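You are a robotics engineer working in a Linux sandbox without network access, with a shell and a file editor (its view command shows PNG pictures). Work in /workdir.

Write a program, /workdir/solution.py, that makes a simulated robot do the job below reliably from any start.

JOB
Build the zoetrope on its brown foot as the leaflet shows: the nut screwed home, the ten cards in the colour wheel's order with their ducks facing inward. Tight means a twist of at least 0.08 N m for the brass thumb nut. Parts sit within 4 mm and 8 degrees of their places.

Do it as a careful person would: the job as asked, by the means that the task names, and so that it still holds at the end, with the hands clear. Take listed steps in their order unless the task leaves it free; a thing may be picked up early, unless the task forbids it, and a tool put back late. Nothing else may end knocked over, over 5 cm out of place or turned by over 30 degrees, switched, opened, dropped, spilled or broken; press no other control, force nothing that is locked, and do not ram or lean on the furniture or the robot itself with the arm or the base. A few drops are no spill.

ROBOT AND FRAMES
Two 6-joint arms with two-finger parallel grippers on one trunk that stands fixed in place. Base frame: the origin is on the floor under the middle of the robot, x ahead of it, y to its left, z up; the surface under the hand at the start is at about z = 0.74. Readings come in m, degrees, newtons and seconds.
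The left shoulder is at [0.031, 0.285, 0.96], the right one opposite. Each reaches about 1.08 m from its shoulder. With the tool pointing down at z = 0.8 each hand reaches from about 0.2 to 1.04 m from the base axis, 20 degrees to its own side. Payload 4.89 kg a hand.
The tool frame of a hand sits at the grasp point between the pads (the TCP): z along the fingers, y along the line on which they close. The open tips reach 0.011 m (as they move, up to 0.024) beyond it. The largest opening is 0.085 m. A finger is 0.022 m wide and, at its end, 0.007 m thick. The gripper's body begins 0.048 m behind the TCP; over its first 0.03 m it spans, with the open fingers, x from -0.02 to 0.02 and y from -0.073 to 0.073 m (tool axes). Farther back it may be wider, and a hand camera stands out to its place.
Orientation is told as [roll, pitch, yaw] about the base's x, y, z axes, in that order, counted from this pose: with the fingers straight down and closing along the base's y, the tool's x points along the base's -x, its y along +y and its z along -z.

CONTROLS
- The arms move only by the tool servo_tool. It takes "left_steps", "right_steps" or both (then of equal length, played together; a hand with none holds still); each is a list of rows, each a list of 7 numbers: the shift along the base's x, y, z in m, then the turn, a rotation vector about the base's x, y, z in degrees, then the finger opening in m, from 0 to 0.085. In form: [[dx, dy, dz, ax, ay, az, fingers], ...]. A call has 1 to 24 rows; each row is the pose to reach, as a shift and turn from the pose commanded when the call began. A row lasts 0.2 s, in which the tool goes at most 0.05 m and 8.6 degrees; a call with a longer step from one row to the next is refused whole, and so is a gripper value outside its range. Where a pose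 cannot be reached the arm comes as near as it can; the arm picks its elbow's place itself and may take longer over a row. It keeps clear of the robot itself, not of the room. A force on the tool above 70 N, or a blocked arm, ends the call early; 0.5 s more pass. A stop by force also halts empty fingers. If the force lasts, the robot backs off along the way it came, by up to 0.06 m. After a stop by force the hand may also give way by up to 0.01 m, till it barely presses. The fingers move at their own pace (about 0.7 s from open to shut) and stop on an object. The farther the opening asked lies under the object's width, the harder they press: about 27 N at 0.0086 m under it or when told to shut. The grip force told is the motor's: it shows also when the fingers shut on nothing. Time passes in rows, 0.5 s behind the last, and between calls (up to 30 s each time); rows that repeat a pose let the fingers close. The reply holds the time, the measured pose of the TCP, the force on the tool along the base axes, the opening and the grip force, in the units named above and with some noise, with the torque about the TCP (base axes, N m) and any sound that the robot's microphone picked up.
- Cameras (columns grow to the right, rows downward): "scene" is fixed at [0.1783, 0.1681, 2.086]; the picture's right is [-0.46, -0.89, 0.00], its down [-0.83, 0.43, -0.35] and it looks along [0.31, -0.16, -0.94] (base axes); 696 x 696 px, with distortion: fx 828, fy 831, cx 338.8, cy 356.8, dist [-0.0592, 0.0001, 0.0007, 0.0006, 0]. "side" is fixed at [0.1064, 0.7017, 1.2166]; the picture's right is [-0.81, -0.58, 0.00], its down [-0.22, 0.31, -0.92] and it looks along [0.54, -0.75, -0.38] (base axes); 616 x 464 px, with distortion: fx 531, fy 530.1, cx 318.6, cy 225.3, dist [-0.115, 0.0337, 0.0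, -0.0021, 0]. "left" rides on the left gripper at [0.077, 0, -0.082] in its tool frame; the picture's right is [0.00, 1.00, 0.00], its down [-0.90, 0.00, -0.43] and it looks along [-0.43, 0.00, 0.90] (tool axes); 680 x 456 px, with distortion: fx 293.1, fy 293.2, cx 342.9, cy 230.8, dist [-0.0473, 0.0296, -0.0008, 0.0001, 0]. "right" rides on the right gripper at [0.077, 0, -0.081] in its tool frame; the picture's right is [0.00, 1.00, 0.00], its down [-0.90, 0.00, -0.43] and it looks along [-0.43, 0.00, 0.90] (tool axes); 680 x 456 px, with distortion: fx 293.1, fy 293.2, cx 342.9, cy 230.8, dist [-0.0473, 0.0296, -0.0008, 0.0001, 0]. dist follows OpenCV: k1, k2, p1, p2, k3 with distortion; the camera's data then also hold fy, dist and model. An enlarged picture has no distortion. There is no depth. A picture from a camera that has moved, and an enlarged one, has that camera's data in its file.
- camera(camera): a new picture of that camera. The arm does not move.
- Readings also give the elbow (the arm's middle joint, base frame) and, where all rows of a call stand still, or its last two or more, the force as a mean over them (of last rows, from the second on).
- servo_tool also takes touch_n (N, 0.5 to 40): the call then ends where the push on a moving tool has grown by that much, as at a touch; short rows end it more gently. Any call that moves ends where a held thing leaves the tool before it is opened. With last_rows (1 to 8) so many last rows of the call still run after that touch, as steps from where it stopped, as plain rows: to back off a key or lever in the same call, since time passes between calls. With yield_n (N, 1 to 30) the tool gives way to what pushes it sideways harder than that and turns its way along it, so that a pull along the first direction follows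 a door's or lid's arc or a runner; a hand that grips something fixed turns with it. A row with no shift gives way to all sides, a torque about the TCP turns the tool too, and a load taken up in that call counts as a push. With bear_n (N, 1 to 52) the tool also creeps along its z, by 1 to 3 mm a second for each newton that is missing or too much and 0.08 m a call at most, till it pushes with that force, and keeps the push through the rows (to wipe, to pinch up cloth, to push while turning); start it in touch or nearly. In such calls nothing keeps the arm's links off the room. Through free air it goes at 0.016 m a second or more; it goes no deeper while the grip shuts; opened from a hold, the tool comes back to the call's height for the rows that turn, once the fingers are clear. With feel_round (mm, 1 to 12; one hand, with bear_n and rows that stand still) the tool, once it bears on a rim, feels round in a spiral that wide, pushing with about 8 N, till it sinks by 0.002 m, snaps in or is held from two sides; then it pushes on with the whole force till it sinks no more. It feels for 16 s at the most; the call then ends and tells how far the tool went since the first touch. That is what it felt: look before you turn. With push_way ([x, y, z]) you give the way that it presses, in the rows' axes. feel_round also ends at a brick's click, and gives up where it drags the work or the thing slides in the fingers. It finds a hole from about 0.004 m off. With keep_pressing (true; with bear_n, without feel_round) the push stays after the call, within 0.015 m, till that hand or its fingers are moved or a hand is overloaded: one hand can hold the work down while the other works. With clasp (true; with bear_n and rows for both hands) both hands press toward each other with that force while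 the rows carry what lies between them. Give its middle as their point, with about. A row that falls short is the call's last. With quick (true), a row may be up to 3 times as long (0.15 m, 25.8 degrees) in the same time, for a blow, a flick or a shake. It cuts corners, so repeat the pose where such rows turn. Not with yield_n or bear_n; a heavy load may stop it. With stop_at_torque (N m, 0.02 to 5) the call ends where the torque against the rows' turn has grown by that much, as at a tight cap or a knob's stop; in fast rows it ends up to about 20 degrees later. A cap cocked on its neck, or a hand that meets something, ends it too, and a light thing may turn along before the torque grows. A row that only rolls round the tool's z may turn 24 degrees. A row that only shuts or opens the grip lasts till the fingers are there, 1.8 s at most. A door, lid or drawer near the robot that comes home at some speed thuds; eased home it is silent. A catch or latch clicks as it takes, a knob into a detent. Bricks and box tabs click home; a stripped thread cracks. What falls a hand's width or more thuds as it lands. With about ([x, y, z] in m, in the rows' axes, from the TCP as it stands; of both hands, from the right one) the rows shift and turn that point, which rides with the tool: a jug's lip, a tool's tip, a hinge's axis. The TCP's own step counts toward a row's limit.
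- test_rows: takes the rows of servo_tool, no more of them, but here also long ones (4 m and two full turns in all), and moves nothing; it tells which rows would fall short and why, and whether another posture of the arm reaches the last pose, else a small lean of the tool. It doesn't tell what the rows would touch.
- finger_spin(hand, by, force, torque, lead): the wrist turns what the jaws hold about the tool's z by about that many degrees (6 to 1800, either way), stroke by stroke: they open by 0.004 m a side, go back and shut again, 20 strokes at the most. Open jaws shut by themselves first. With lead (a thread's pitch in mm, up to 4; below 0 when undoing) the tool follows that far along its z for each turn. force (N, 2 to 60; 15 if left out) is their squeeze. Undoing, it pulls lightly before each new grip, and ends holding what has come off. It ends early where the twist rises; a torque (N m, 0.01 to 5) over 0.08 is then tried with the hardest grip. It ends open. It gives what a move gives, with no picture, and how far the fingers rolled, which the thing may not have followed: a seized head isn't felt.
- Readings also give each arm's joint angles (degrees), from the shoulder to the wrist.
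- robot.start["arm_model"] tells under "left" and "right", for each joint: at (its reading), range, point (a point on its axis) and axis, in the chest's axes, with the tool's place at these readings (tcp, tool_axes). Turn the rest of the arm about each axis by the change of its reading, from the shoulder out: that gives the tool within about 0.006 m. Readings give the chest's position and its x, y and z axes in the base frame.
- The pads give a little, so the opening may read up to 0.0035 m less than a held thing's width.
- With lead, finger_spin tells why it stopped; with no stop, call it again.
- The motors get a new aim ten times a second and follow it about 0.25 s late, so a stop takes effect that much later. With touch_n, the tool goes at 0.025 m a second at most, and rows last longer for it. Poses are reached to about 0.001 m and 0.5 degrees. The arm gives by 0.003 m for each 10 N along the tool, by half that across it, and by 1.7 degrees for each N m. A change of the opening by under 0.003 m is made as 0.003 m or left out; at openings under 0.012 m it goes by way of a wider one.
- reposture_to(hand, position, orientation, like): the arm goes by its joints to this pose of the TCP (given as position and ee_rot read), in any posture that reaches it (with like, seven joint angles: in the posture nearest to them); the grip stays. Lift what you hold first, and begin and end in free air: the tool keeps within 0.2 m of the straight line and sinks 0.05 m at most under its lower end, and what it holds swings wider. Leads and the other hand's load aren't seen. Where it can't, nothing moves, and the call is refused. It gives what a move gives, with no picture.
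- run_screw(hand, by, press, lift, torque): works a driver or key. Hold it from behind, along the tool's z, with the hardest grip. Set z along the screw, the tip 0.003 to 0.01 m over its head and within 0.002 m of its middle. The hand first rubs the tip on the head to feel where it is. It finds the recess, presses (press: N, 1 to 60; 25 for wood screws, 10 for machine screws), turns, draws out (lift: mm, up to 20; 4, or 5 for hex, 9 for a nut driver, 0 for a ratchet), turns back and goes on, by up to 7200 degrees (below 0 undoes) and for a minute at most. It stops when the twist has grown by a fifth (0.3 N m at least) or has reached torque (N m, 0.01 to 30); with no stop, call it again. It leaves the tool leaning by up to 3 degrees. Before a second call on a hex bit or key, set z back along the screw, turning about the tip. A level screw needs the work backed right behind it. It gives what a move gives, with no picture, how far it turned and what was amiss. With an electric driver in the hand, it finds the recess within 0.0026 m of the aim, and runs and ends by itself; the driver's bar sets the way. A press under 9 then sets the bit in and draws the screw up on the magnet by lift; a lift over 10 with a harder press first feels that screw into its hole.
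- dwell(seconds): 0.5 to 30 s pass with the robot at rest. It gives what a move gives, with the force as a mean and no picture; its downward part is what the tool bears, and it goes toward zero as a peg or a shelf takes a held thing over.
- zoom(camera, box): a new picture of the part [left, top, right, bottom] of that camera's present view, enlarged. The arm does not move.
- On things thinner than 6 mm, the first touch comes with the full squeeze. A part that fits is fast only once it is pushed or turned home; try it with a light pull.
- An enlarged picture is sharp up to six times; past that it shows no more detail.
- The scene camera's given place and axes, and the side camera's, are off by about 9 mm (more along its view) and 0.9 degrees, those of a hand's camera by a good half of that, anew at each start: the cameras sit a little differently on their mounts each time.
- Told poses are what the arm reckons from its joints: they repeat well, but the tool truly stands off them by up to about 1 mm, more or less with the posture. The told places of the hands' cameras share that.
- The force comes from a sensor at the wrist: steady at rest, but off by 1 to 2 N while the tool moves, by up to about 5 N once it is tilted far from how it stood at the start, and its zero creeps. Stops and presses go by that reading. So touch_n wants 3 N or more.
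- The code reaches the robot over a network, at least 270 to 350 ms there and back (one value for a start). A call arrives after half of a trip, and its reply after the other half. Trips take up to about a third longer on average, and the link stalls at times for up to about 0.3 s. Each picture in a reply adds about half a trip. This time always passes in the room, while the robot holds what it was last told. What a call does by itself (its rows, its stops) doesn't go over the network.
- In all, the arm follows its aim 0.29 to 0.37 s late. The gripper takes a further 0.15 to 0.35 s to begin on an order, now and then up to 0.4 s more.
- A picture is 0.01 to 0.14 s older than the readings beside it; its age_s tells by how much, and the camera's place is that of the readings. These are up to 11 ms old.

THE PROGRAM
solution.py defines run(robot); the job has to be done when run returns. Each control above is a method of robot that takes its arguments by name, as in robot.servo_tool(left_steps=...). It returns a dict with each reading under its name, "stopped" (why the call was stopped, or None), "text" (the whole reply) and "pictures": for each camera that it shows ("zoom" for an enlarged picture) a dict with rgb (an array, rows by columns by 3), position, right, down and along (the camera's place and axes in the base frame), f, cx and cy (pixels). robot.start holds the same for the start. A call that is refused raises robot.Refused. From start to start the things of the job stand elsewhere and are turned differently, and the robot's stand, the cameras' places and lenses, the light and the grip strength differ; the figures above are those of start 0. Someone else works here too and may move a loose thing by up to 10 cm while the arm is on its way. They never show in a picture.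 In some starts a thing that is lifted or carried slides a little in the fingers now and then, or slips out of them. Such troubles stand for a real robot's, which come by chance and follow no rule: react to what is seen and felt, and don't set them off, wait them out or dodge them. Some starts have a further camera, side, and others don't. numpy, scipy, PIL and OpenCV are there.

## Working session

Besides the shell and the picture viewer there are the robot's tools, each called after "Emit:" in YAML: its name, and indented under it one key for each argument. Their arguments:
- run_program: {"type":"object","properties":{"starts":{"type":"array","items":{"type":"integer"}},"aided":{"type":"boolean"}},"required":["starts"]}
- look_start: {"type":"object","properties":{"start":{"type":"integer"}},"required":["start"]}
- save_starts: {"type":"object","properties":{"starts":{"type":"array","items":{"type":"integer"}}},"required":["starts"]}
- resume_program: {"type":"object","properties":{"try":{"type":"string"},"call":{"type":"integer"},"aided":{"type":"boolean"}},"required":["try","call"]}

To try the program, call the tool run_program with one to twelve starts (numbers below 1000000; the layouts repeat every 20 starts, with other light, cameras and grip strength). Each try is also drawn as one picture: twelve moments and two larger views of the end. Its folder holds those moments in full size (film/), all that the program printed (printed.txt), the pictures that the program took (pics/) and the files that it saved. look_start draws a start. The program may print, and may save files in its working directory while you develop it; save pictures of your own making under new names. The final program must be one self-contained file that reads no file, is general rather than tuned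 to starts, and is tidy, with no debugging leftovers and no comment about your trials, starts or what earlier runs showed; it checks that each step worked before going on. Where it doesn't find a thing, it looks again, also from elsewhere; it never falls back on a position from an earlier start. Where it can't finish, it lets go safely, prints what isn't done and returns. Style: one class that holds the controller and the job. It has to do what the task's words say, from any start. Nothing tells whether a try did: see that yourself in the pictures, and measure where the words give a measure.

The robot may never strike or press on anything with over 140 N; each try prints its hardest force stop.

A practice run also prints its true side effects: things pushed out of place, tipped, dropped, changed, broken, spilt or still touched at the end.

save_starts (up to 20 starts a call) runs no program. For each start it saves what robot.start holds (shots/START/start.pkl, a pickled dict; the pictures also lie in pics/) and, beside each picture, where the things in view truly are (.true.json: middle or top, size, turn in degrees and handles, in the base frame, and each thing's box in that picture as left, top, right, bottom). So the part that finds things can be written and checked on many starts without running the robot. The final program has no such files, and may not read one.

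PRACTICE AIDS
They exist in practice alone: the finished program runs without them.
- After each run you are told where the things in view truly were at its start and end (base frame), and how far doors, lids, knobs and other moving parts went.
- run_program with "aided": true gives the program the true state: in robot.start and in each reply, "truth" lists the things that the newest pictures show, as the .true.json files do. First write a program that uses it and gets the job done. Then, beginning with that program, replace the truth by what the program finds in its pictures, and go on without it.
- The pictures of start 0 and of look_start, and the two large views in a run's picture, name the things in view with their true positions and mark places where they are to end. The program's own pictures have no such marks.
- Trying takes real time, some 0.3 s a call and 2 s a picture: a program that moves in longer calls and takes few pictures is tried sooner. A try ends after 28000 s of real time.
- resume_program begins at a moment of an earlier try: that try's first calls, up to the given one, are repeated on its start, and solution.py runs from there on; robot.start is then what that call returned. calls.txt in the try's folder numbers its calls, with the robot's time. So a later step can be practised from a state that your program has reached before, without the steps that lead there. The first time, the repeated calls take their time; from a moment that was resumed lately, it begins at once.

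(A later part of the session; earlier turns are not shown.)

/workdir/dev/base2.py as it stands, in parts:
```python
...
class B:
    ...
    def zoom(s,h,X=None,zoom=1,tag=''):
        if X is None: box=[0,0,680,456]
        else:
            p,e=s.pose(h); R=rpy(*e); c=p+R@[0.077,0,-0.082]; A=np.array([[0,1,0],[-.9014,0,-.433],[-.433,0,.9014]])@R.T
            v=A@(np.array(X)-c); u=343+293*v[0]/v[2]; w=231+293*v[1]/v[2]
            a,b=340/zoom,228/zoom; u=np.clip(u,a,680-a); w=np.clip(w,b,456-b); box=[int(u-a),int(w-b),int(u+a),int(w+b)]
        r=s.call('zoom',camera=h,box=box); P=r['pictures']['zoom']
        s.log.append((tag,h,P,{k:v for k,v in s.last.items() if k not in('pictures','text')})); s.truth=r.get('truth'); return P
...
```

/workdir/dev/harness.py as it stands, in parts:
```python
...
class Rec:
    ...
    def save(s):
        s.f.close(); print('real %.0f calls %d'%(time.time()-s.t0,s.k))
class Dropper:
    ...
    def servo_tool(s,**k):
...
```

View /tmp/m5231a.png

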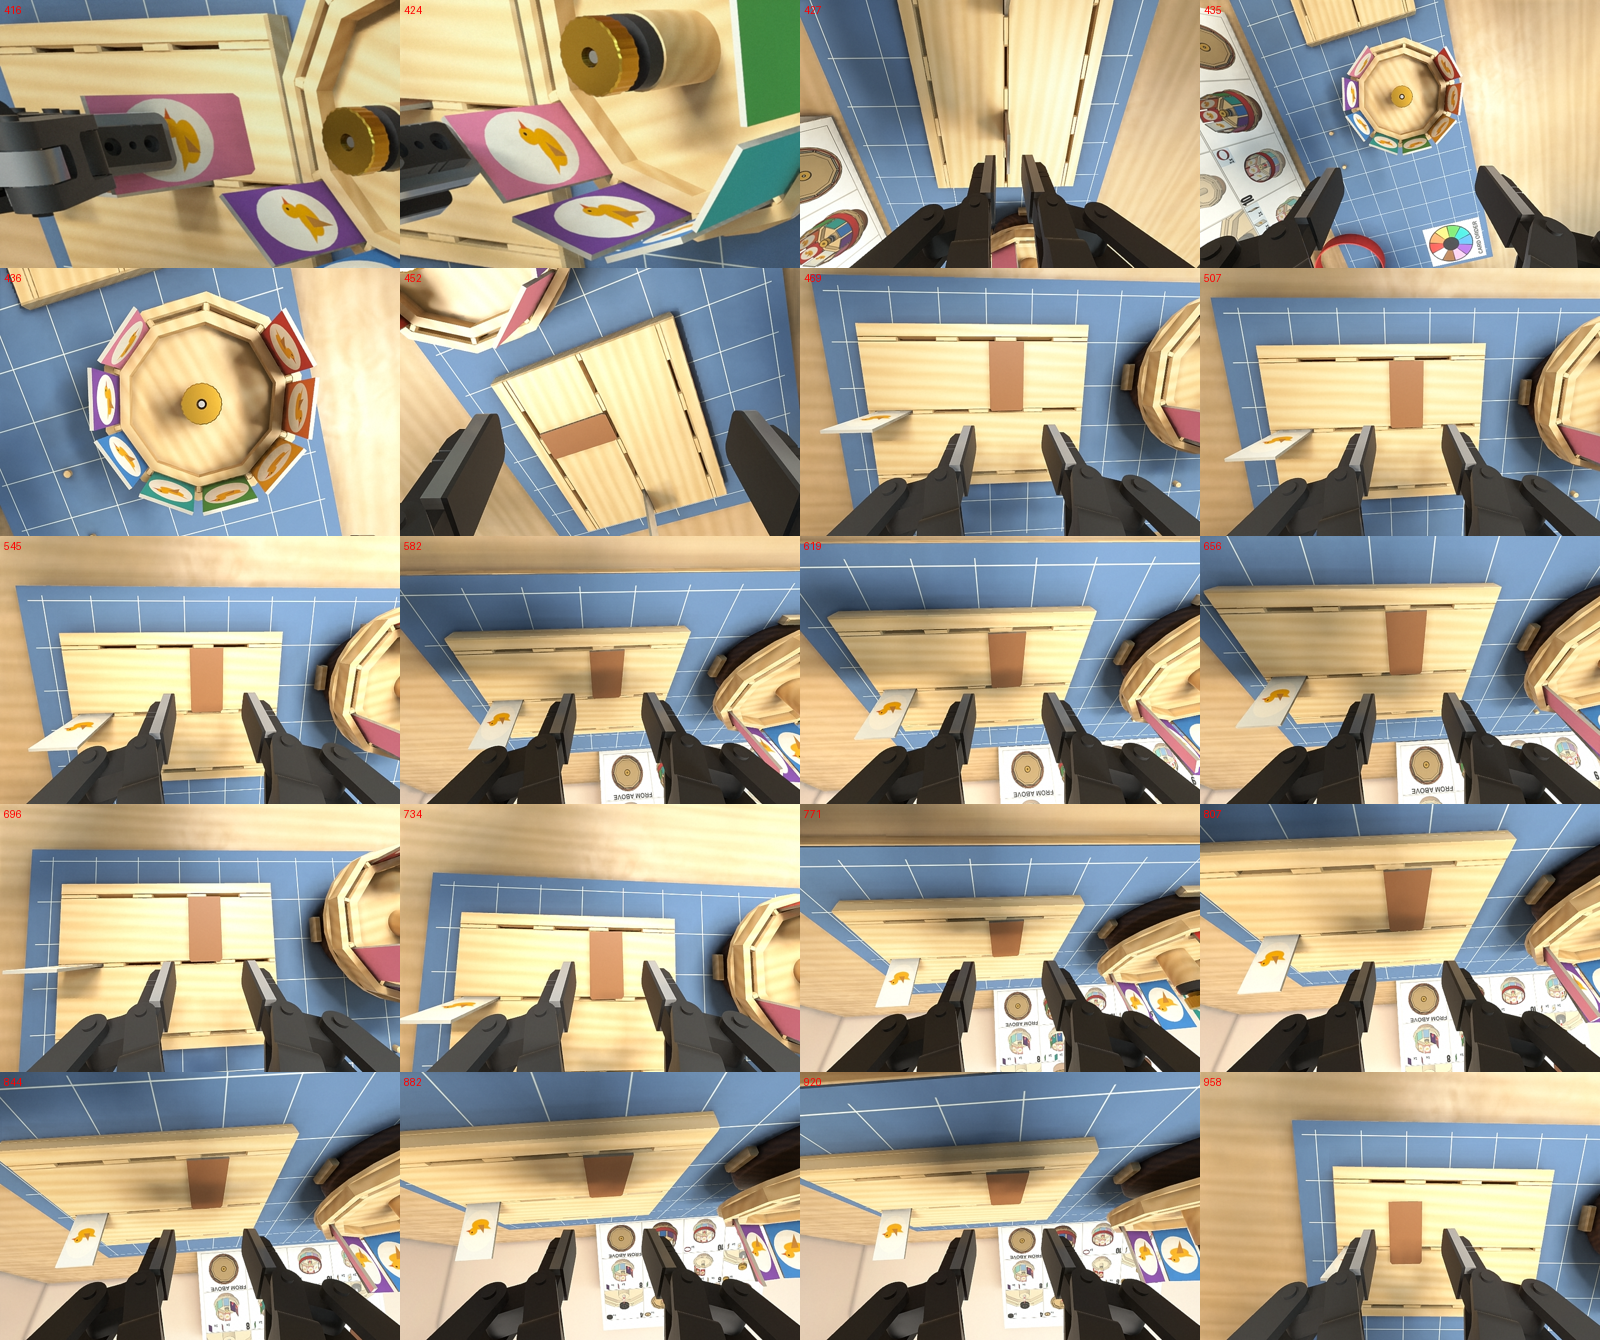

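View /tmp/m5231b.png

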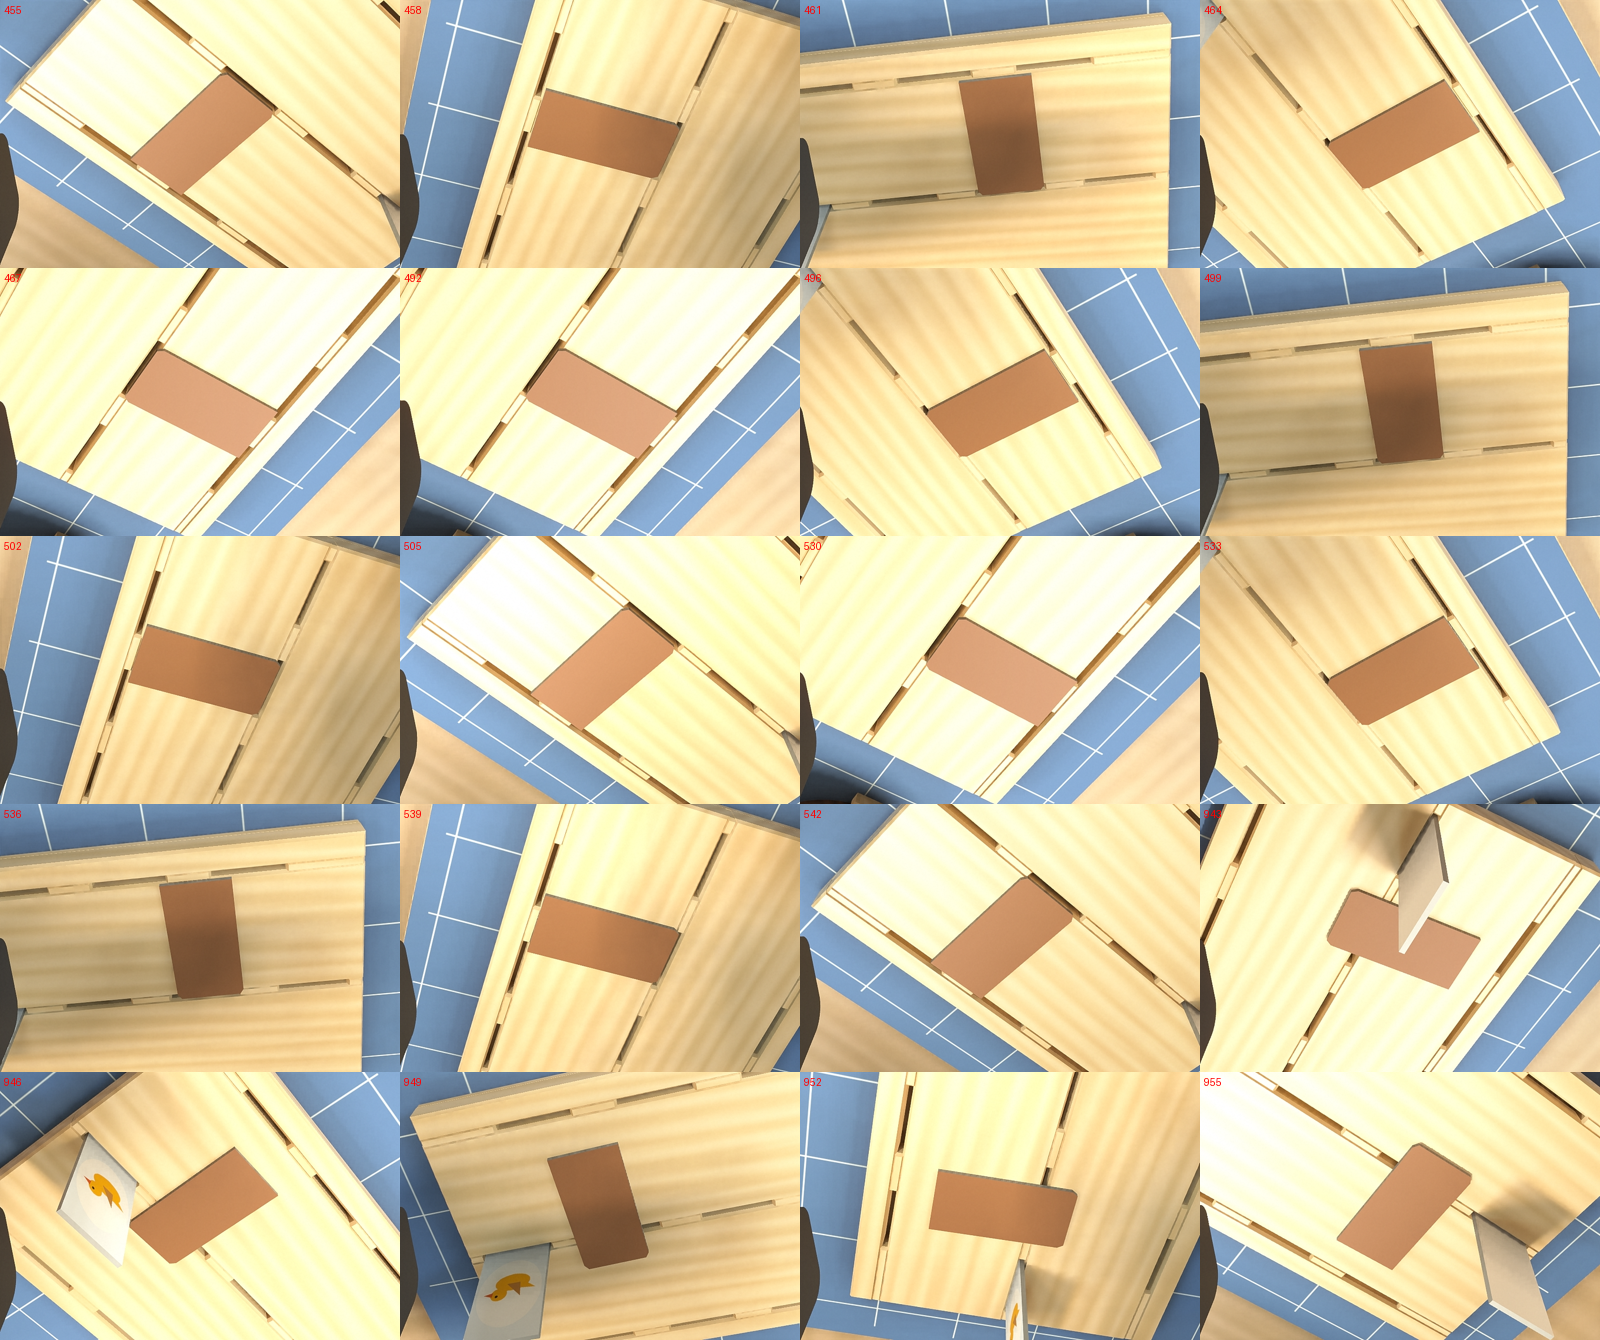

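```bash
cd /workdir/dev; cat > probe040.py <<'E'
def run(robot):
    s = robot.start
    print(s["text"])
    robot.zoom(camera="right", box=[170, 200, 510, 428])
    robot.zoom(camera="scene", box=[400, 330, 560, 490])
    for opening in (0.0305, 0.029, 0.027):
        r = robot.servo_tool(right_steps=[[0, 0, 0, 0, 0, 0, opening]] * 3)
        print(opening, r["right_position"], r["right_grip_width"], r["right_finger_force"], r["right_wrist_force"])
E
cp probe040.py /workdir/solution.py; sed -n 1,110p src/a_head.py
```

```text
"""Builds the zoetrope: bead, disc, washer, nut, ten cards and band, in the leaflet's order.

All places are in the board's frame: origin at the middle of the mat's top, x toward the
leaflet, y toward the colour wheel. The mat's printed grid gives each hand camera's pose in
that frame, and every part is measured where it lies and again in the hand.
"""
from functools import partial
from itertools import product, takewhile
from types import SimpleNamespace

import cv2
import numpy as np
from scipy.ndimage import uniform_filter
from scipy.optimize import least_squares, linear_sum_assignment
from scipy.spatial import cKDTree
from scipy.spatial.transform import Rotation

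HANDS = ("left", "right")
SIDE = {"left": 1.0, "right": -1.0}
DOWN = np.diag([-1.0, 1.0, -1.0])
UP = np.array([0.0, 0.0, 1.0])
FACING = np.array([0.0, 1.0, 0.0])  # where a card's duck looks, in the card's own frame
WIDE = 0.085
STEEPEST = 133.0  # the tool's axis is never nearer to upward than this

# The kit, in metres. The foot's cleats, the card rack, the pegs and the colour wheel are parts of the board.
BOARD_THICKNESS = 0.016
MAT = np.array([0.164, 0.399])
CELL = np.array([0.049697, 0.049875])
MAT_COLOUR = np.array([121.0, 156.0, 196.0])  # every picture is balanced so that the mat has this colour
FOOT_PLACE, FOOT_RADIUS, FOOT_TOP = np.array([-0.06, 0.0, 0.0]), 0.055, 0.026
SHOULDER, THREAD_START, TIP, TIP_RADIUS = 0.088, 0.095, 0.101, 0.0021
NUT_BOSS, NUT_TORQUE, STROKE = 0.0075, 0.12, 276.0
PARTS = {  # heights: of its wall's edges, of the fingertips on it, and of its underside when mounted
    "bead": SimpleNamespace(radius=0.011, height=0.014, hole=0.0043, wall=(0.0, 0.014), pinch=0.005, seat=0.026),
    "disc": SimpleNamespace(radius=0.014, height=0.040, hole=0.0043, wall=(0.005, 0.04), pinch=0.017, seat=0.040),
    "washer": SimpleNamespace(radius=0.013, height=0.008, hole=0.0043, wall=(0.0, 0.008), pinch=0.002, seat=0.080),
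    "nut": SimpleNamespace(radius=0.0128, height=0.014, hole=0.0033, wall=(0.0046, 0.0134), pinch=0.004, seat=0.089),
}
RINGS = ("bead", "washer", "nut")
CARD_HOLDS = ("card", "width", "length")  # by its faces, or edge to edge
DISC_RADIUS, RIM, SLOT_RADIUS, SLOT_FLOOR = 0.079, 0.015, 0.066, 0.005
BAND_OUTER, BAND_INNER, BAND_HEIGHT, BAND_PINCH = 0.0746, 0.0721, 0.024, 0.009
CARD_WIDTH, CARD_THICKNESS, CARD_HEIGHT, CARD_PINCH = 0.036, 0.0024, 0.072, 0.026
DRUM = PARTS["disc"].seat
BAND_SEAT, CARD_TOPS = DRUM + RIM, DRUM + SLOT_FLOOR + CARD_HEIGHT
STATION = -90.0  # the bearing from the spindle at which the cards are put in
SEATED_LEAN = -2.3
RACK_CORNERS, RACK_TOP, RACK_FLOOR = np.array([[-0.116, -0.351], [0.064, -0.118]]), 0.016, 0.004
RACK_ROWS = {-0.1: (-0.175, -0.235, -0.295), -0.025: (-0.145, -0.205, -0.265, -0.325), 0.05: (-0.175, -0.235, -0.295)}
PEGS = ((0.08, 0.035), (0.08, 0.105))
WHEEL = np.array([-0.0785, 0.3385, 0.0])
COLOURS = {  # redness and blueness on a card; brightness, redness and blueness on the wheel, against its mean
    "red": ((1.00, -0.12), (-0.48, 0.76, 0.04)), "orange": ((0.59, -0.73), (-0.02, 0.32, -0.31)),
    "yellow": ((0.24, -0.95), (0.24, 0.05, -0.52)), "green": ((-0.56, -0.68), (0.19, -0.50, -0.42)),
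    "teal": ((-0.95, -0.08), (0.20, -0.83, 0.07)), "blue": ((-0.61, 0.38), (0.05, -0.51, 0.37)),
    "purple": ((0.35, 0.60), (-0.30, 0.28, 0.59)), "pink": ((0.41, 0.19), (0.07, 0.22, 0.24)),
    "brown": ((0.37, -0.43), (-0.25, 0.23, -0.17)), "white": ((0.00, 0.00), (0.32, -0.03, 0.12)),
}


# ---------------------------------------------------------------- geometry

def pose(position=(0, 0, 0), rotation=np.eye(3)):
    matrix = np.eye(4)
    matrix[:3, :3] = rotation
    matrix[:3, 3] = position
    return matrix


def turn(yaw=0.0, roll=0.0, pitch=0.0):
    return Rotation.from_euler("xyz", [roll, pitch, yaw], degrees=True).as_matrix()


def tool_pose(position, yaw=0.0, roll=0.0, pitch=0.0):
    return pose(position, turn(yaw, roll, pitch) @ DOWN)


def tool_angles(tool):
    """Yaw, roll and pitch of a tool pose."""
    roll, pitch, yaw = Rotation.from_matrix(tool[:3, :3] @ DOWN).as_euler("xyz", degrees=True)
    return np.array([yaw, roll, pitch])


def motion(six):
    """The pose for a shift and a rotation vector."""
    return pose(six[:3], Rotation.from_rotvec(six[3:6]).as_matrix())


def six_of(matrix):
    return np.r_[matrix[:3, 3], Rotation.from_matrix(matrix[:3, :3]).as_rotvec()]


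def shifted(matrix, shift):
    return pose(shift) @ matrix


def apply(matrix, points):
    return np.asarray(points) @ matrix[:3, :3].T + matrix[:3, 3]


def inverse(matrix):
    return pose(-matrix[:3, :3].T @ matrix[:3, 3], matrix[:3, :3].T)


def heading(degrees):
    angle = np.radians(degrees)
    return np.stack([np.cos(angle), np.sin(angle), np.zeros_like(angle)], -1)
```

Emit:
resume_program:
  try: "039_start5231"
  call: 421
  aided: true

```text
start 5231: the program ran to its end; ended at 867 s after 5 calls; force stops 0; side effects: zo brown is still touched; picture: runs/040_start5231/film.png
truly, at the start (base frame, m): bearing bead middle [0.86, -0.144, 0.763], turned 127.0 degrees; drum disc middle [0.664, 0.172, 0.776], turned -175.0 degrees; picture card middle [0.83, -0.19, 0.796], turned -90.0 degrees; picture card middle [0.68, -0.31, 0.796], turned -90.0 degrees; picture card middle [0.83, -0.31, 0.796], turned -90.0 degrees; picture card middle [0.68, -0.19, 0.796], turned -90.0 degrees; picture card middle [0.755, -0.28, 0.796], turned -90.0 degrees; picture card middle [0.755, -0.16, 0.796], turned -90.0 degrees; picture card middle [0.83, -0.25, 0.796], turned -90.0 degrees; picture card middle [0.68, -0.25, 0.796], turned -90.0 degrees; picture card middle [0.755, -0.22, 0.796], turned -90.0 degrees; picture card middle [0.755, -0.34, 0.796], turned -90.0 degrees; drum band middle [0.928, 0.309, 0.768], turned 169.0 degrees; thick washer middle [0.836, 0.002, 0.76], turned -112.0 degrees; brass thumb nut middle [0.907, -0.224, 0.763], turned -112.0 degrees; zoetrope foot middle [0.72, -0.015, 0.807], turned -90.0 degrees
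truly, at the end (base frame, m): bearing bead middle [0.721, -0.015, 0.789], turned -145.0 degrees; drum disc middle [0.721, -0.015, 0.816], turned 108.0 degrees; picture card middle [0.658, -0.035, 0.836], turned 108.0 degrees; picture card middle [0.658, 0.006, 0.836], turned 72.0 degrees; picture card middle [0.682, 0.039, 0.836], turned 36.0 degrees; picture card middle [0.72, 0.051, 0.836], turned 0.0 degrees; picture card middle [0.759, 0.039, 0.836], turned -36.0 degrees; picture card middle [0.783, 0.006, 0.836], turned -72.0 degrees; picture card middle [0.783, -0.035, 0.836], turned -108.0 degrees; picture card middle [0.758, -0.066, 0.836], turned -144.0 degrees; picture card middle [0.718, -0.217, 0.773], turned -88.0 degrees; picture card middle [0.755, -0.34, 0.796], turned -90.0 degrees; drum band middle [0.928, 0.309, 0.768], turned 170.0 degrees; thick washer middle [0.721, -0.015, 0.84], turned -37.0 degrees; brass thumb nut middle [0.721, -0.015, 0.852], turned -149.0 degrees; zoetrope board middle [0.78, -0.015, 0.756], turned -90.0 degrees
time_s: 861.0
left_position: [0.6795, 0.3367, 0.9863]
left_ee_rot: [-0.1, 0.1, 0.0]
left_wrist_force: [1.1, 0.6, -0.1]
left_mean force: [1.01, 0.51, -0.11]
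left_ft_torque: [-0.08, 0.17, 0.0]
left_grip_width: 0.0853
left_finger_force: 0.1
left_joint angles: [-4.8, 19.5, 0.0, 90.2, 109.6, 89.9, -4.7]
left_elbow: [0.202, 0.425, 1.3609]
right_position: [0.746, -0.2216, 0.7986]
right_ee_rot: [3.1, 14.5, 0.7]
right_wrist_force: [-0.7, -0.8, 2.5]
right_mean force: [-0.78, -0.69, 2.1]
right_ft_torque: [-0.08, -0.11, 0.0]
right_grip_width: 0.0326
right_finger_force: 1.2
right_joint angles: [4.0, 48.1, 0.0, 70.4, 104.1, 86.1, 3.2]
right_elbow: [0.3749, -0.3913, 1.2441]
right joints allow a turn about the tool's z of: [170.0, -170.0]
chest position: [-0.0001, 0.0, 0.9599]
chest axes: [[1.0, 0.0, 0.0001], [0.0, 1.0, 0.0], [-0.0001, 0.0, 1.0]]
0.0305 [0.7462, -0.2216, 0.799] 0.0296 0.0 [-0.7, -0.4, 0.5]
0.029 [0.7462, -0.2216, 0.799] 0.0296 0.1 [-0.8, -0.3, 0.6]
0.027 [0.7461, -0.2214, 0.7992] 0.0269 0.1 [-0.8, -0.6, 0.7]
```

```bash
cd /workdir; cp dev/final.py solution.py; ls runs/040_start5231/pics; python3 - <<'E'
from PIL import Image
import glob
fs=sorted(glob.glob('/workdir/runs/040_start5231/pics/*zoom.png'))
print(fs)
ims=[Image.open(f).convert('RGB') for f in fs]
W=sum(i.width for i in ims);H=max(i.height for i in ims)
im=Image.new('RGB',(W,H));x=0
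for i in ims: im.paste(i,(x,0));x+=i.width
im.save('/tmp/p040.png')
E
grep -n "def terrain" -A16 dev/src/*.py; grep -h "gripped width\|gripped length" runs/03[3-7]*/dbg.txt | cut -c1-170 | head -70
```

```text
474_zoom.json
474_zoom.png
475_zoom.json
475_zoom.png
['/workdir/runs/040_start5231/pics/474_zoom.png', '/workdir/runs/040_start5231/pics/475_zoom.png']
dev/src/a_parts.py:78:def terrain(points, with_disc):
dev/src/a_parts.py-79-    """The height of what a loose thing would lie on at each of these places."""
dev/src/a_parts.py-80-    flat = points[..., :2]
dev/src/a_parts.py-81-    floor = np.where((np.abs(flat) < MAT + 0.002).all(-1), 0.0, -BOARD_THICKNESS)
dev/src/a_parts.py-82-    floor[((flat > RACK_CORNERS[0]) & (flat < RACK_CORNERS[1])).all(-1)] = RACK_TOP
dev/src/a_parts.py-83-    floor[np.linalg.norm(flat - FOOT_PLACE[:2], axis=-1) < FOOT_RADIUS] = DRUM + SLOT_FLOOR if with_disc else FOOT_TOP
dev/src/a_parts.py-84-    return floor
dev/src/a_parts.py-85-
dev/src/a_parts.py-86-
dev/src/a_parts.py-87-def candidates(views, name, with_disc, middle=(0, 0), half=(0.3, 0.5)):
dev/src/a_parts.py-88-    """The likeliest places for a part, best first."""
dev/src/a_parts.py-89-    step = 0.002 if name in ("band", "disc") else 0.001
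dev/src/a_parts.py-90-    top = {"band": BAND_HEIGHT / 2, "disc": RIM}.get(name) or PARTS[name].height
dev/src/a_parts.py-91-    points = plane_points(np.array([*middle[:2], top]), half, step)
dev/src/a_parts.py-92-    floors = terrain(points, with_disc)
dev/src/a_parts.py-93-    score = np.zeros(floors.shape, np.float32)
dev/src/a_parts.py-94-    for floor in np.unique(floors):
[335 702s] r gripped width | tcp [-58.9 -94.3  25.2] [ 88.7   0.1 -10.6] F [-4.3, -3.4, 8.5] w 0.036
[363 769s] l gripped width | tcp [-102.4  197.1   24.5] [45.2  0.4 15.5] F [1.3, -0.9, 3.2] w 0.036
[463 972s] r gripped length | tcp [-119.9 -155.5   33.7] [50.5 -1.  14.4] F [2.7, -2.4, 9.6] w 0.0721
[490 1038s] l gripped width | tcp [-125.7  173.2   25.2] [ 45.7  -0.8 -15.1] F [-2.0, -0.2, 2.6] w 0.036
[282 601s] r gripped width | tcp [-59.1 -93.1  25.5] [ 89.3   0.  -12.5] F [-0.4, -3.0, 6.5] w 0.0359
[270 576s] r gripped width | tcp [ -72.8 -103.4   50. ] [97.1 -5.  -2.4] F [0.0, -0.6, -0.7] w 0.0361
[298 643s] l gripped width | tcp [-137.4  195.5   24.2] [-44.6   0.3 -15. ] F [-1.0, -2.8, 3.3] w 0.0361
[359 772s] r gripped width | tcp [-100.3 -376.4   33.2] [-88.2   0.   -0.3] F [0.5, -0.4, -0.7] w 0.0361
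[386 837s] l gripped width | tcp [-114.   178.1   24.6] [-14.8   0.   14.8] F [2.4, -1.7, 2.5] w 0.0361
[500 1073s] r gripped width | tcp [ -28.7 -204.5   99.8] [-18.2   0.2   0.5] F [-0.3, -0.1, -1.4] w 0.0361
[542 1167s] l gripped width | tcp [-120.4  195.6   24.6] [-90.7   0.  -14.8] F [2.5, -0.6, 1.8] w 0.0361
[637 1364s] r gripped width | tcp [ -48.4 -102.2   32.4] [-89.2  -0.   28.9] F [1.2, 0.5, -0.4] w 0.0361
[666 1435s] l gripped width | tcp [-104.1  196.9   24.7] [45.  -0.2 15.1] F [2.4, 2.4, 3.4] w 0.0361
[686 1479s] l gripped width | tcp [-104.7  195.8   24.7] [-135.5    0.2  -14.9] F [1.9, 1.1, 3.8] w 0.0361
[425 863s] l gripped width | tcp [-113.9 -125.3   39.8] [-86.7   0.1  11.8] F [0.8, -1.1, 2.8] w 0.036
[460 946s] l gripped width | tcp [-97.1 179.7  24. ] [ 0.5 -0.  15. ] F [-0.2, 0.0, 3.1] w 0.036
[449 960s] r gripped width | tcp [ -47.  -101.7   33.3] [-89.3   0.1  29.8] F [-0.3, 2.1, 0.6] w 0.036
[476 1027s] l gripped width | tcp [-103.4  196.4   24.7] [46.4 -0.1 15. ] F [-0.9, 1.0, 2.4] w 0.036
[313 684s] r gripped length | tcp [ -74.  -132.    34.3] [ 40.1  -0.5 -15. ] F [1.9, -4.5, 12.1] w 0.072
[340 751s] l gripped width | tcp [-111.8  175.9   24.6] [-44.3   0.1  15.2] F [-1.0, -0.4, 3.4] w 0.0359
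[477 1041s] l gripped width | tcp [ -67.6 -188.4   41.3] [-38.7  -0.2  15. ] F [-1.1, -0.3, 3.3] w 0.0356
[258 570s] r gripped width | tcp [-58.2 -92.4  25.2] [ 89.2   0.1 -12.3] F [1.6, -0.5, 6.0] w 0.0359
[284 632s] l gripped width | tcp [-102.3  196.1   24.9] [44.5 -0.1 14.8] F [-0.2, 1.5, 2.7] w 0.0359
[361 797s] r gripped width | tcp [-58.9 -95.   25.2] [ 89.8  -0.  -10.8] F [0.8, -1.3, 5.1] w 0.0359
[387 859s] l gripped width | tcp [-102.   196.8   24.9] [44.9 -0.3 15.1] F [0.2, 1.8, 2.9] w 0.0333
[409 906s] l gripped width | tcp [-71.5 134.7  25. ] [51.3 -1.  30. ] F [1.6, 1.7, 1.7] w 0.0359
[472 1039s] l gripped width | tcp [-107.  -124.9   38.6] [-37.1  -0.7  -9. ] F [-1.0, 0.7, 1.0] w 0.0359
[343 729s] r gripped width | tcp [ -52.8 -264.7   41.4] [  0.3   0.  -15.2] F [-0.8, -0.5, 6.3] w 0.0359
[369 793s] l gripped width | tcp [-102.3  196.    24.3] [44.8  0.1 15.2] F [-1.1, -0.1, 2.7] w 0.0359
[398 865s] l gripped width | tcp [-56.  139.2  25. ] [28.1 -0.3 30.2] F [0.1, 1.7, 2.6] w 0.0359
[466 981s] r gripped length | tcp [-75.1 -94.9  29.5] [ 63.2  -9.6 -31.9] F [-0.1, -0.4, 7.5] w 0.0722
[492 1046s] l gripped width | tcp [-113.6  176.4   24.5] [-43.7  -0.   15.4] F [0.4, -1.5, 3.7] w 0.0359
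[515 1096s] l gripped width | tcp [-114.5  176.9   24.2] [-43.1  -0.1  15.5] F [-0.3, -2.0, 3.8] w 0.0359
[712 1487s] r gripped width | tcp [-33.2 -39.6 135.1] [-52.7   0.3 -34.6] F [0.1, 0.3, 1.1] w 0.032
[297 650s] r gripped width | tcp [ -87.7 -242.4   49.5] [-20.6  -0.3  16.8] F [0.6, 0.4, 2.5] w 0.036
[324 717s] l gripped width | tcp [-106.1  195.4   25.3] [45.7 -0.6 14.9] F [-2.5, 0.5, 3.8] w 0.0357
[489 1057s] r gripped width | tcp [ -85.  -158.2   42. ] [-35.8   0.5 -20.9] F [-2.0, -3.3, 6.5] w 0.036
[516 1125s] l gripped width | tcp [-102.2  197.5   23.9] [45.2  0.  15.1] F [-0.2, 0.1, 1.0] w 0.036
[550 1214s] l gripped width | tcp [-97.7 178.9  24.1] [ 0.2  0.1 14.7] F [0.6, 0.1, 3.0] w 0.036
[789 1689s] r gripped width | tcp [ -37.6 -277.2   41.8] [-16.1   0.1 -14.8] F [0.9, -0.7, 3.2] w 0.036
[816 1756s] l gripped width | tcp [-104.   198.1   24.7] [45.5 -0.4 14.9] F [-1.5, 0.8, 3.4] w 0.036
[304 705s] r gripped width | tcp [  20.3 -152.7   42.1] [ -0.4   1.6 -14.9] F [-0.9, -0.9, 2.8] w 0.0356
[330 770s] l gripped width | tcp [-104.2  197.3   24.5] [44.3 -1.  14.9] F [-0.4, 1.0, 2.7] w 0.036
[502 1148s] l gripped width | tcp [-133.   194.5   24.5] [-56.2  -0.4 -14.5] F [1.2, 1.4, 4.4] w 0.036
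[400 833s] r gripped length | tcp [ -5.8 -71.4  20.5] [119.5  -0.  -16.2] F [0.4, 0.8, 2.8] w 0.0698
[436 908s] r gripped length | tcp [ -6.2 -72.1  20.8] [119.2   0.1 -16.2] F [0.5, -0.4, 0.9] w 0.0706
[472 983s] r gripped length | tcp [ -6.3 -72.5  19.4] [119.7   0.2 -15.9] F [0.8, 0.3, -0.5] w 0.0722
[498 1049s] l gripped width | tcp [-136.8  196.1   25. ] [-45.8   0.3 -14.7] F [-1.0, -0.7, 2.6] w 0.0359
[647 1374s] l gripped width | tcp [-121.8  168.2   24.7] [-44.7   0.   15. ] F [-0.2, -1.1, 6.7] w 0.0359
[743 1579s] r gripped length | tcp [-45.4 -88.5  23.9] [113.1   7.4 -32.2] F [4.9, -0.3, 7.1] w 0.0722
[769 1641s] l gripped width | tcp [-139.1  192.7   24.4] [-45.    0.  -14.8] F [-0.1, 0.0, 3.3] w 0.0359
[305 695s] r gripped width | tcp [ 102.5 -172.5   25.7] [-14.6  -5.1  -0.3] F [-0.2, -0.1, 2.8] w 0.0364
[332 765s] l gripped width | tcp [-124.5  175.8   24.2] [ 46.3   0.3 -15.3] F [1.0, -1.1, 2.5] w 0.036
[379 879s] l gripped width | tcp [-125.2  181.2   24.4] [  0.7   0.1 -14.9] F [-0.2, 0.4, 4.1] w 0.036
[520 1184s] r gripped width | tcp [-61.2 -94.1  25.2] [ 90.1   0.  -10.6] F [-0.8, -1.6, 7.2] w 0.036
[546 1251s] l gripped width | tcp [-103.1  197.3   24.2] [44.9  0.3 15.4] F [-0.1, 0.0, 4.0] w 0.036
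[267 591s] r gripped width | tcp [   4.6 -165.6   42.2] [ 0.5  2.3 14.6] F [1.7, -1.8, 5.6] w 0.0348
[303 669s] r gripped width | tcp [  24.9 -166.6   42.5] [  0.5   2.4 -15. ] F [1.1, -1.2, 3.4] w 0.0348
[339 750s] r gripped width | tcp [   5.3 -168.1   42.1] [ 1.   2.3 15. ] F [0.3, -1.0, 2.3] w 0.0348
[375 830s] r gripped width | tcp [  21.6 -169.3   42.5] [ -0.1   2.5 -14.8] F [1.5, -1.7, 3.3] w 0.0348
[411 912s] r gripped width | tcp [   1.1 -171.4   42.5] [ 1.3  3.2 29.8] F [1.0, -3.7, 4.5] w 0.0337
[447 995s] r gripped width | tcp [   5.7 -170.3   42. ] [ 2.2  2.2 15.1] F [0.3, -2.2, 1.6] w 0.0352
[473 1060s] l gripped width | tcp [-120.9  203.4   24.8] [90.7 -0.  15.5] F [-0.5, 0.1, 3.2] w 0.036
[696 1525s] l gripped width | tcp [ -92.4 -157.8   40.8] [-41.5  -0.1  15. ] F [0.8, -2.0, 4.4] w 0.036
[331 710s] r gripped width | tcp [ -89.5 -292.6   40.3] [ 51.8   0.5 -44.9] F [0.7, -2.4, 4.6] w 0.0361
[357 775s] l gripped width | tcp [-101.4  197.    24.5] [44.9 -0.2 15. ] F [0.6, 0.3, 3.4] w 0.0361
[435 952s] r gripped width | tcp [ -59.8 -149.7   47.1] [89.3  0.2 -0.9] F [-0.4, -0.6, -0.2] w 0.0361
[461 1016s] l gripped width | tcp [-103.9  197.2   24.9] [45.5 -0.1 15.3] F [1.1, -0.9, 2.5] w 0.0361
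[547 1198s] l gripped width | tcp [ -91.2 -207.4   41. ] [ -8.6  -0.3 -14.8] F [-0.5, 0.4, 3.4] w 0.0361
[573 1263s] l gripped width | tcp [-126.4  180.8   25. ] [ -0.    0.  -15.3] F [-3.3, -1.8, 4.6] w 0.0361
```

View /tmp/p040.png

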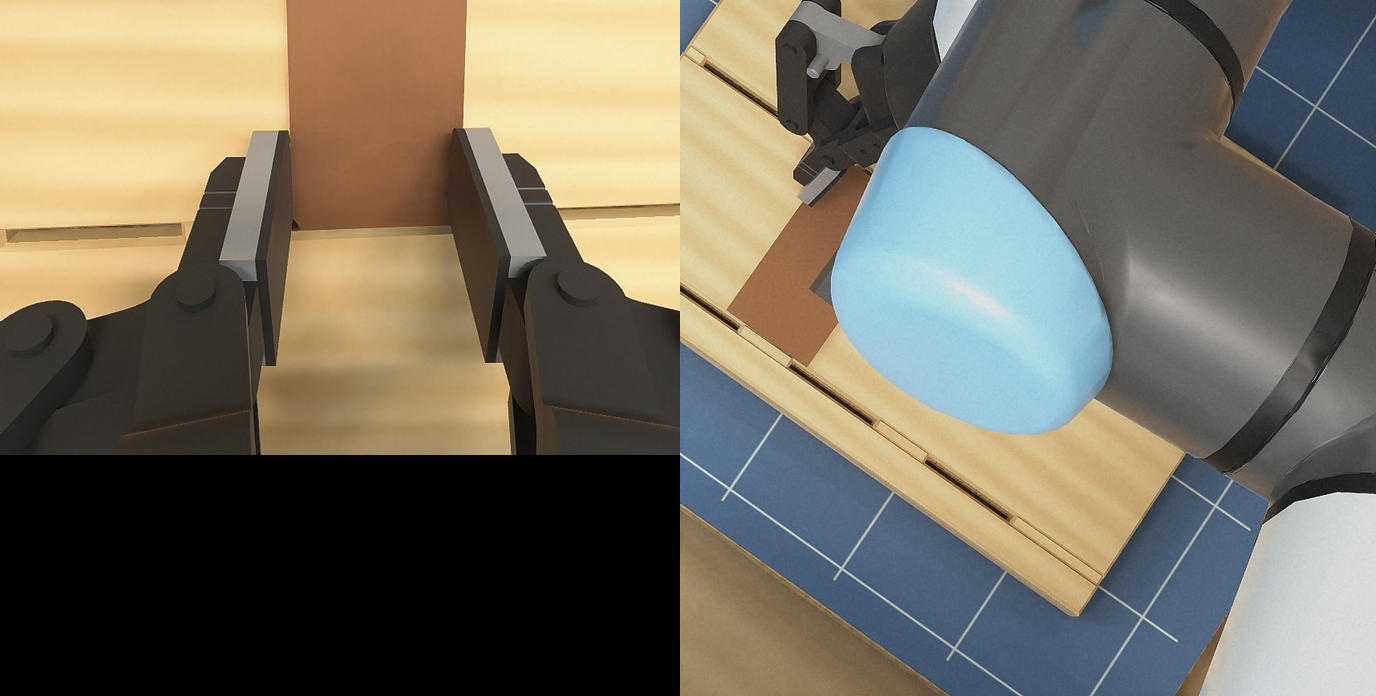

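```bash
cd /workdir/dev; cat cardset.py | head -80; ls /tmp/*.pkl 2>/dev/null | head; ls *.pkl 2>/dev/null | head -20; cat wrap035.py
```

```text
from data import *
import copy
def un(V):
    V=[copy.copy(v) for v in V]
    for v in V: v.rgb=v.rgb.astype(np.float32); v.hidden=v.hidden.astype(np.float32)
    return V
SL=[pose([x, y, RACK_FLOOR], turn(90)) @ CARD_MIDDLE for x, ys in RACK_ROWS.items() for y in ys]
def all_cases():
    import t43
    out=[]
    for e in t43.F:
        out.append(SimpleNamespace(s=e[-1][-3:],colour=e[0],near=np.array(e[1]),V=e[2],t=e[3],taken=t43.A(e).other_cards()))
    for f in sorted(glob.glob('/workdir/runs/03*/cards.pkl')):
        for colour,middle,V,t,T,likely,taken,res in pickle.load(open(f,'rb')):
            if t and np.linalg.norm((t['p']-middle)[:2])<.17: out.append(SimpleNamespace(s=f.split('/')[-2][-4:],colour=colour,near=middle,V=V,t=t,taken=taken))
    return out
/tmp/R.pkl
/tmp/flat0.pkl
/tmp/flat1.pkl
/tmp/gaps.pkl
/tmp/wheel0.pkl
/tmp/wheel1.pkl
C.pkl
D.pkl
R.pkl
RF.pkl
cams.pkl
cams9.pkl
edge_401.pkl
edge_407.pkl
edge_408.pkl
edge_409.pkl
edge_416.pkl
edge_418.pkl
rows.pkl
set2_221.pkl
set2_222.pkl
set2_223.pkl
set2_224.pkl
set2_226.pkl
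set2_228.pkl
set2_230.pkl
import sys, traceback, pickle, copy
sys.path.insert(0,'/workdir/dev')
from sol035 import *
from harness import Rec, Dropper
np.set_printoptions(precision=4,suppress=True,linewidth=200,legacy='1.25')
NAMES=dict(bead='bearing bead',disc='drum disc',washer='thick washer',nut='brass thumb nut',band='drum band')
class Z(Zoetrope):
    drops=dict()
    def C(self):
        C=np.array(self.robot.truth['zoetrope foot']['centre'])-self.axis; C[2]=.756; return C
    def true(self,name):
        t=self.robot.truth.get(NAMES[name]); return t and ((np.array(t['centre'])-self.C())*1000).round().tolist()+[t['tilt']]
    def take(self,hand,name,*a):
        self.arm=name; return super().take(hand,name,*a)
    def take_card(self,colour):
        ok=super().take_card(colour)
        if ok and colour in self.cards: self.cards.remove(colour); self.dropper.hand='right'; self.dropper.left=int(self.rng.integers(8,26)); print('ARM',colour,self.dropper.left)
        return ok
    def grip(self,hand,name,*a):
        ok=super().grip(hand,name,*a); arm,self.arm=getattr(self,'arm',None),None
        if ok and arm and self.drops.get(name):
            self.drops={**self.drops,name:self.drops[name]-1}; self.dropper.hand=hand; self.dropper.left=int(self.rng.integers(5,19)); print('ARM',name,self.dropper.left)
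        return ok
    def set_fingers(self,hand,opening):
        self.dropper.left=None; super().set_fingers(hand,opening)
    def measure(self,hand,name,near):
        p=super().measure(hand,name,near); print('   TRUE',name,self.true(name)); return p
    def search_part(self,name,*a):
        p=super().search_part(name,*a); print('   TRUE',name,self.true(name)); return p
    def band_on_drum(self):
        p=super().band_on_drum(); print('   TRUE band',self.true('band'),'axis',(self.axis*1e3).round(1)); return p
    def mount_part(self,name):
        h=super().mount_part(name); print('MOUNTED',name,self.true(name)); return h
def run(robot):
    keep=sys.stdout; sys.stdout=open('dbg.txt','w',buffering=1); msg='ok'
    d=Dropper(robot); r=Rec(d); z=Z(r); z.dropper=d; z.rng=np.random.default_rng(int(abs(r.start['left_position'][0])*1e6+abs(r.start['right_position'][1])*1e4))
    z.cards=[str(c) for c in z.rng.permutation(list(COLOURS))[:4]]
    try: z.run()
    except Exception as e: traceback.print_exc(file=sys.stdout); msg=repr(e)
    r.save(); sys.stdout=keep; print(msg, z.done[-1:])
```

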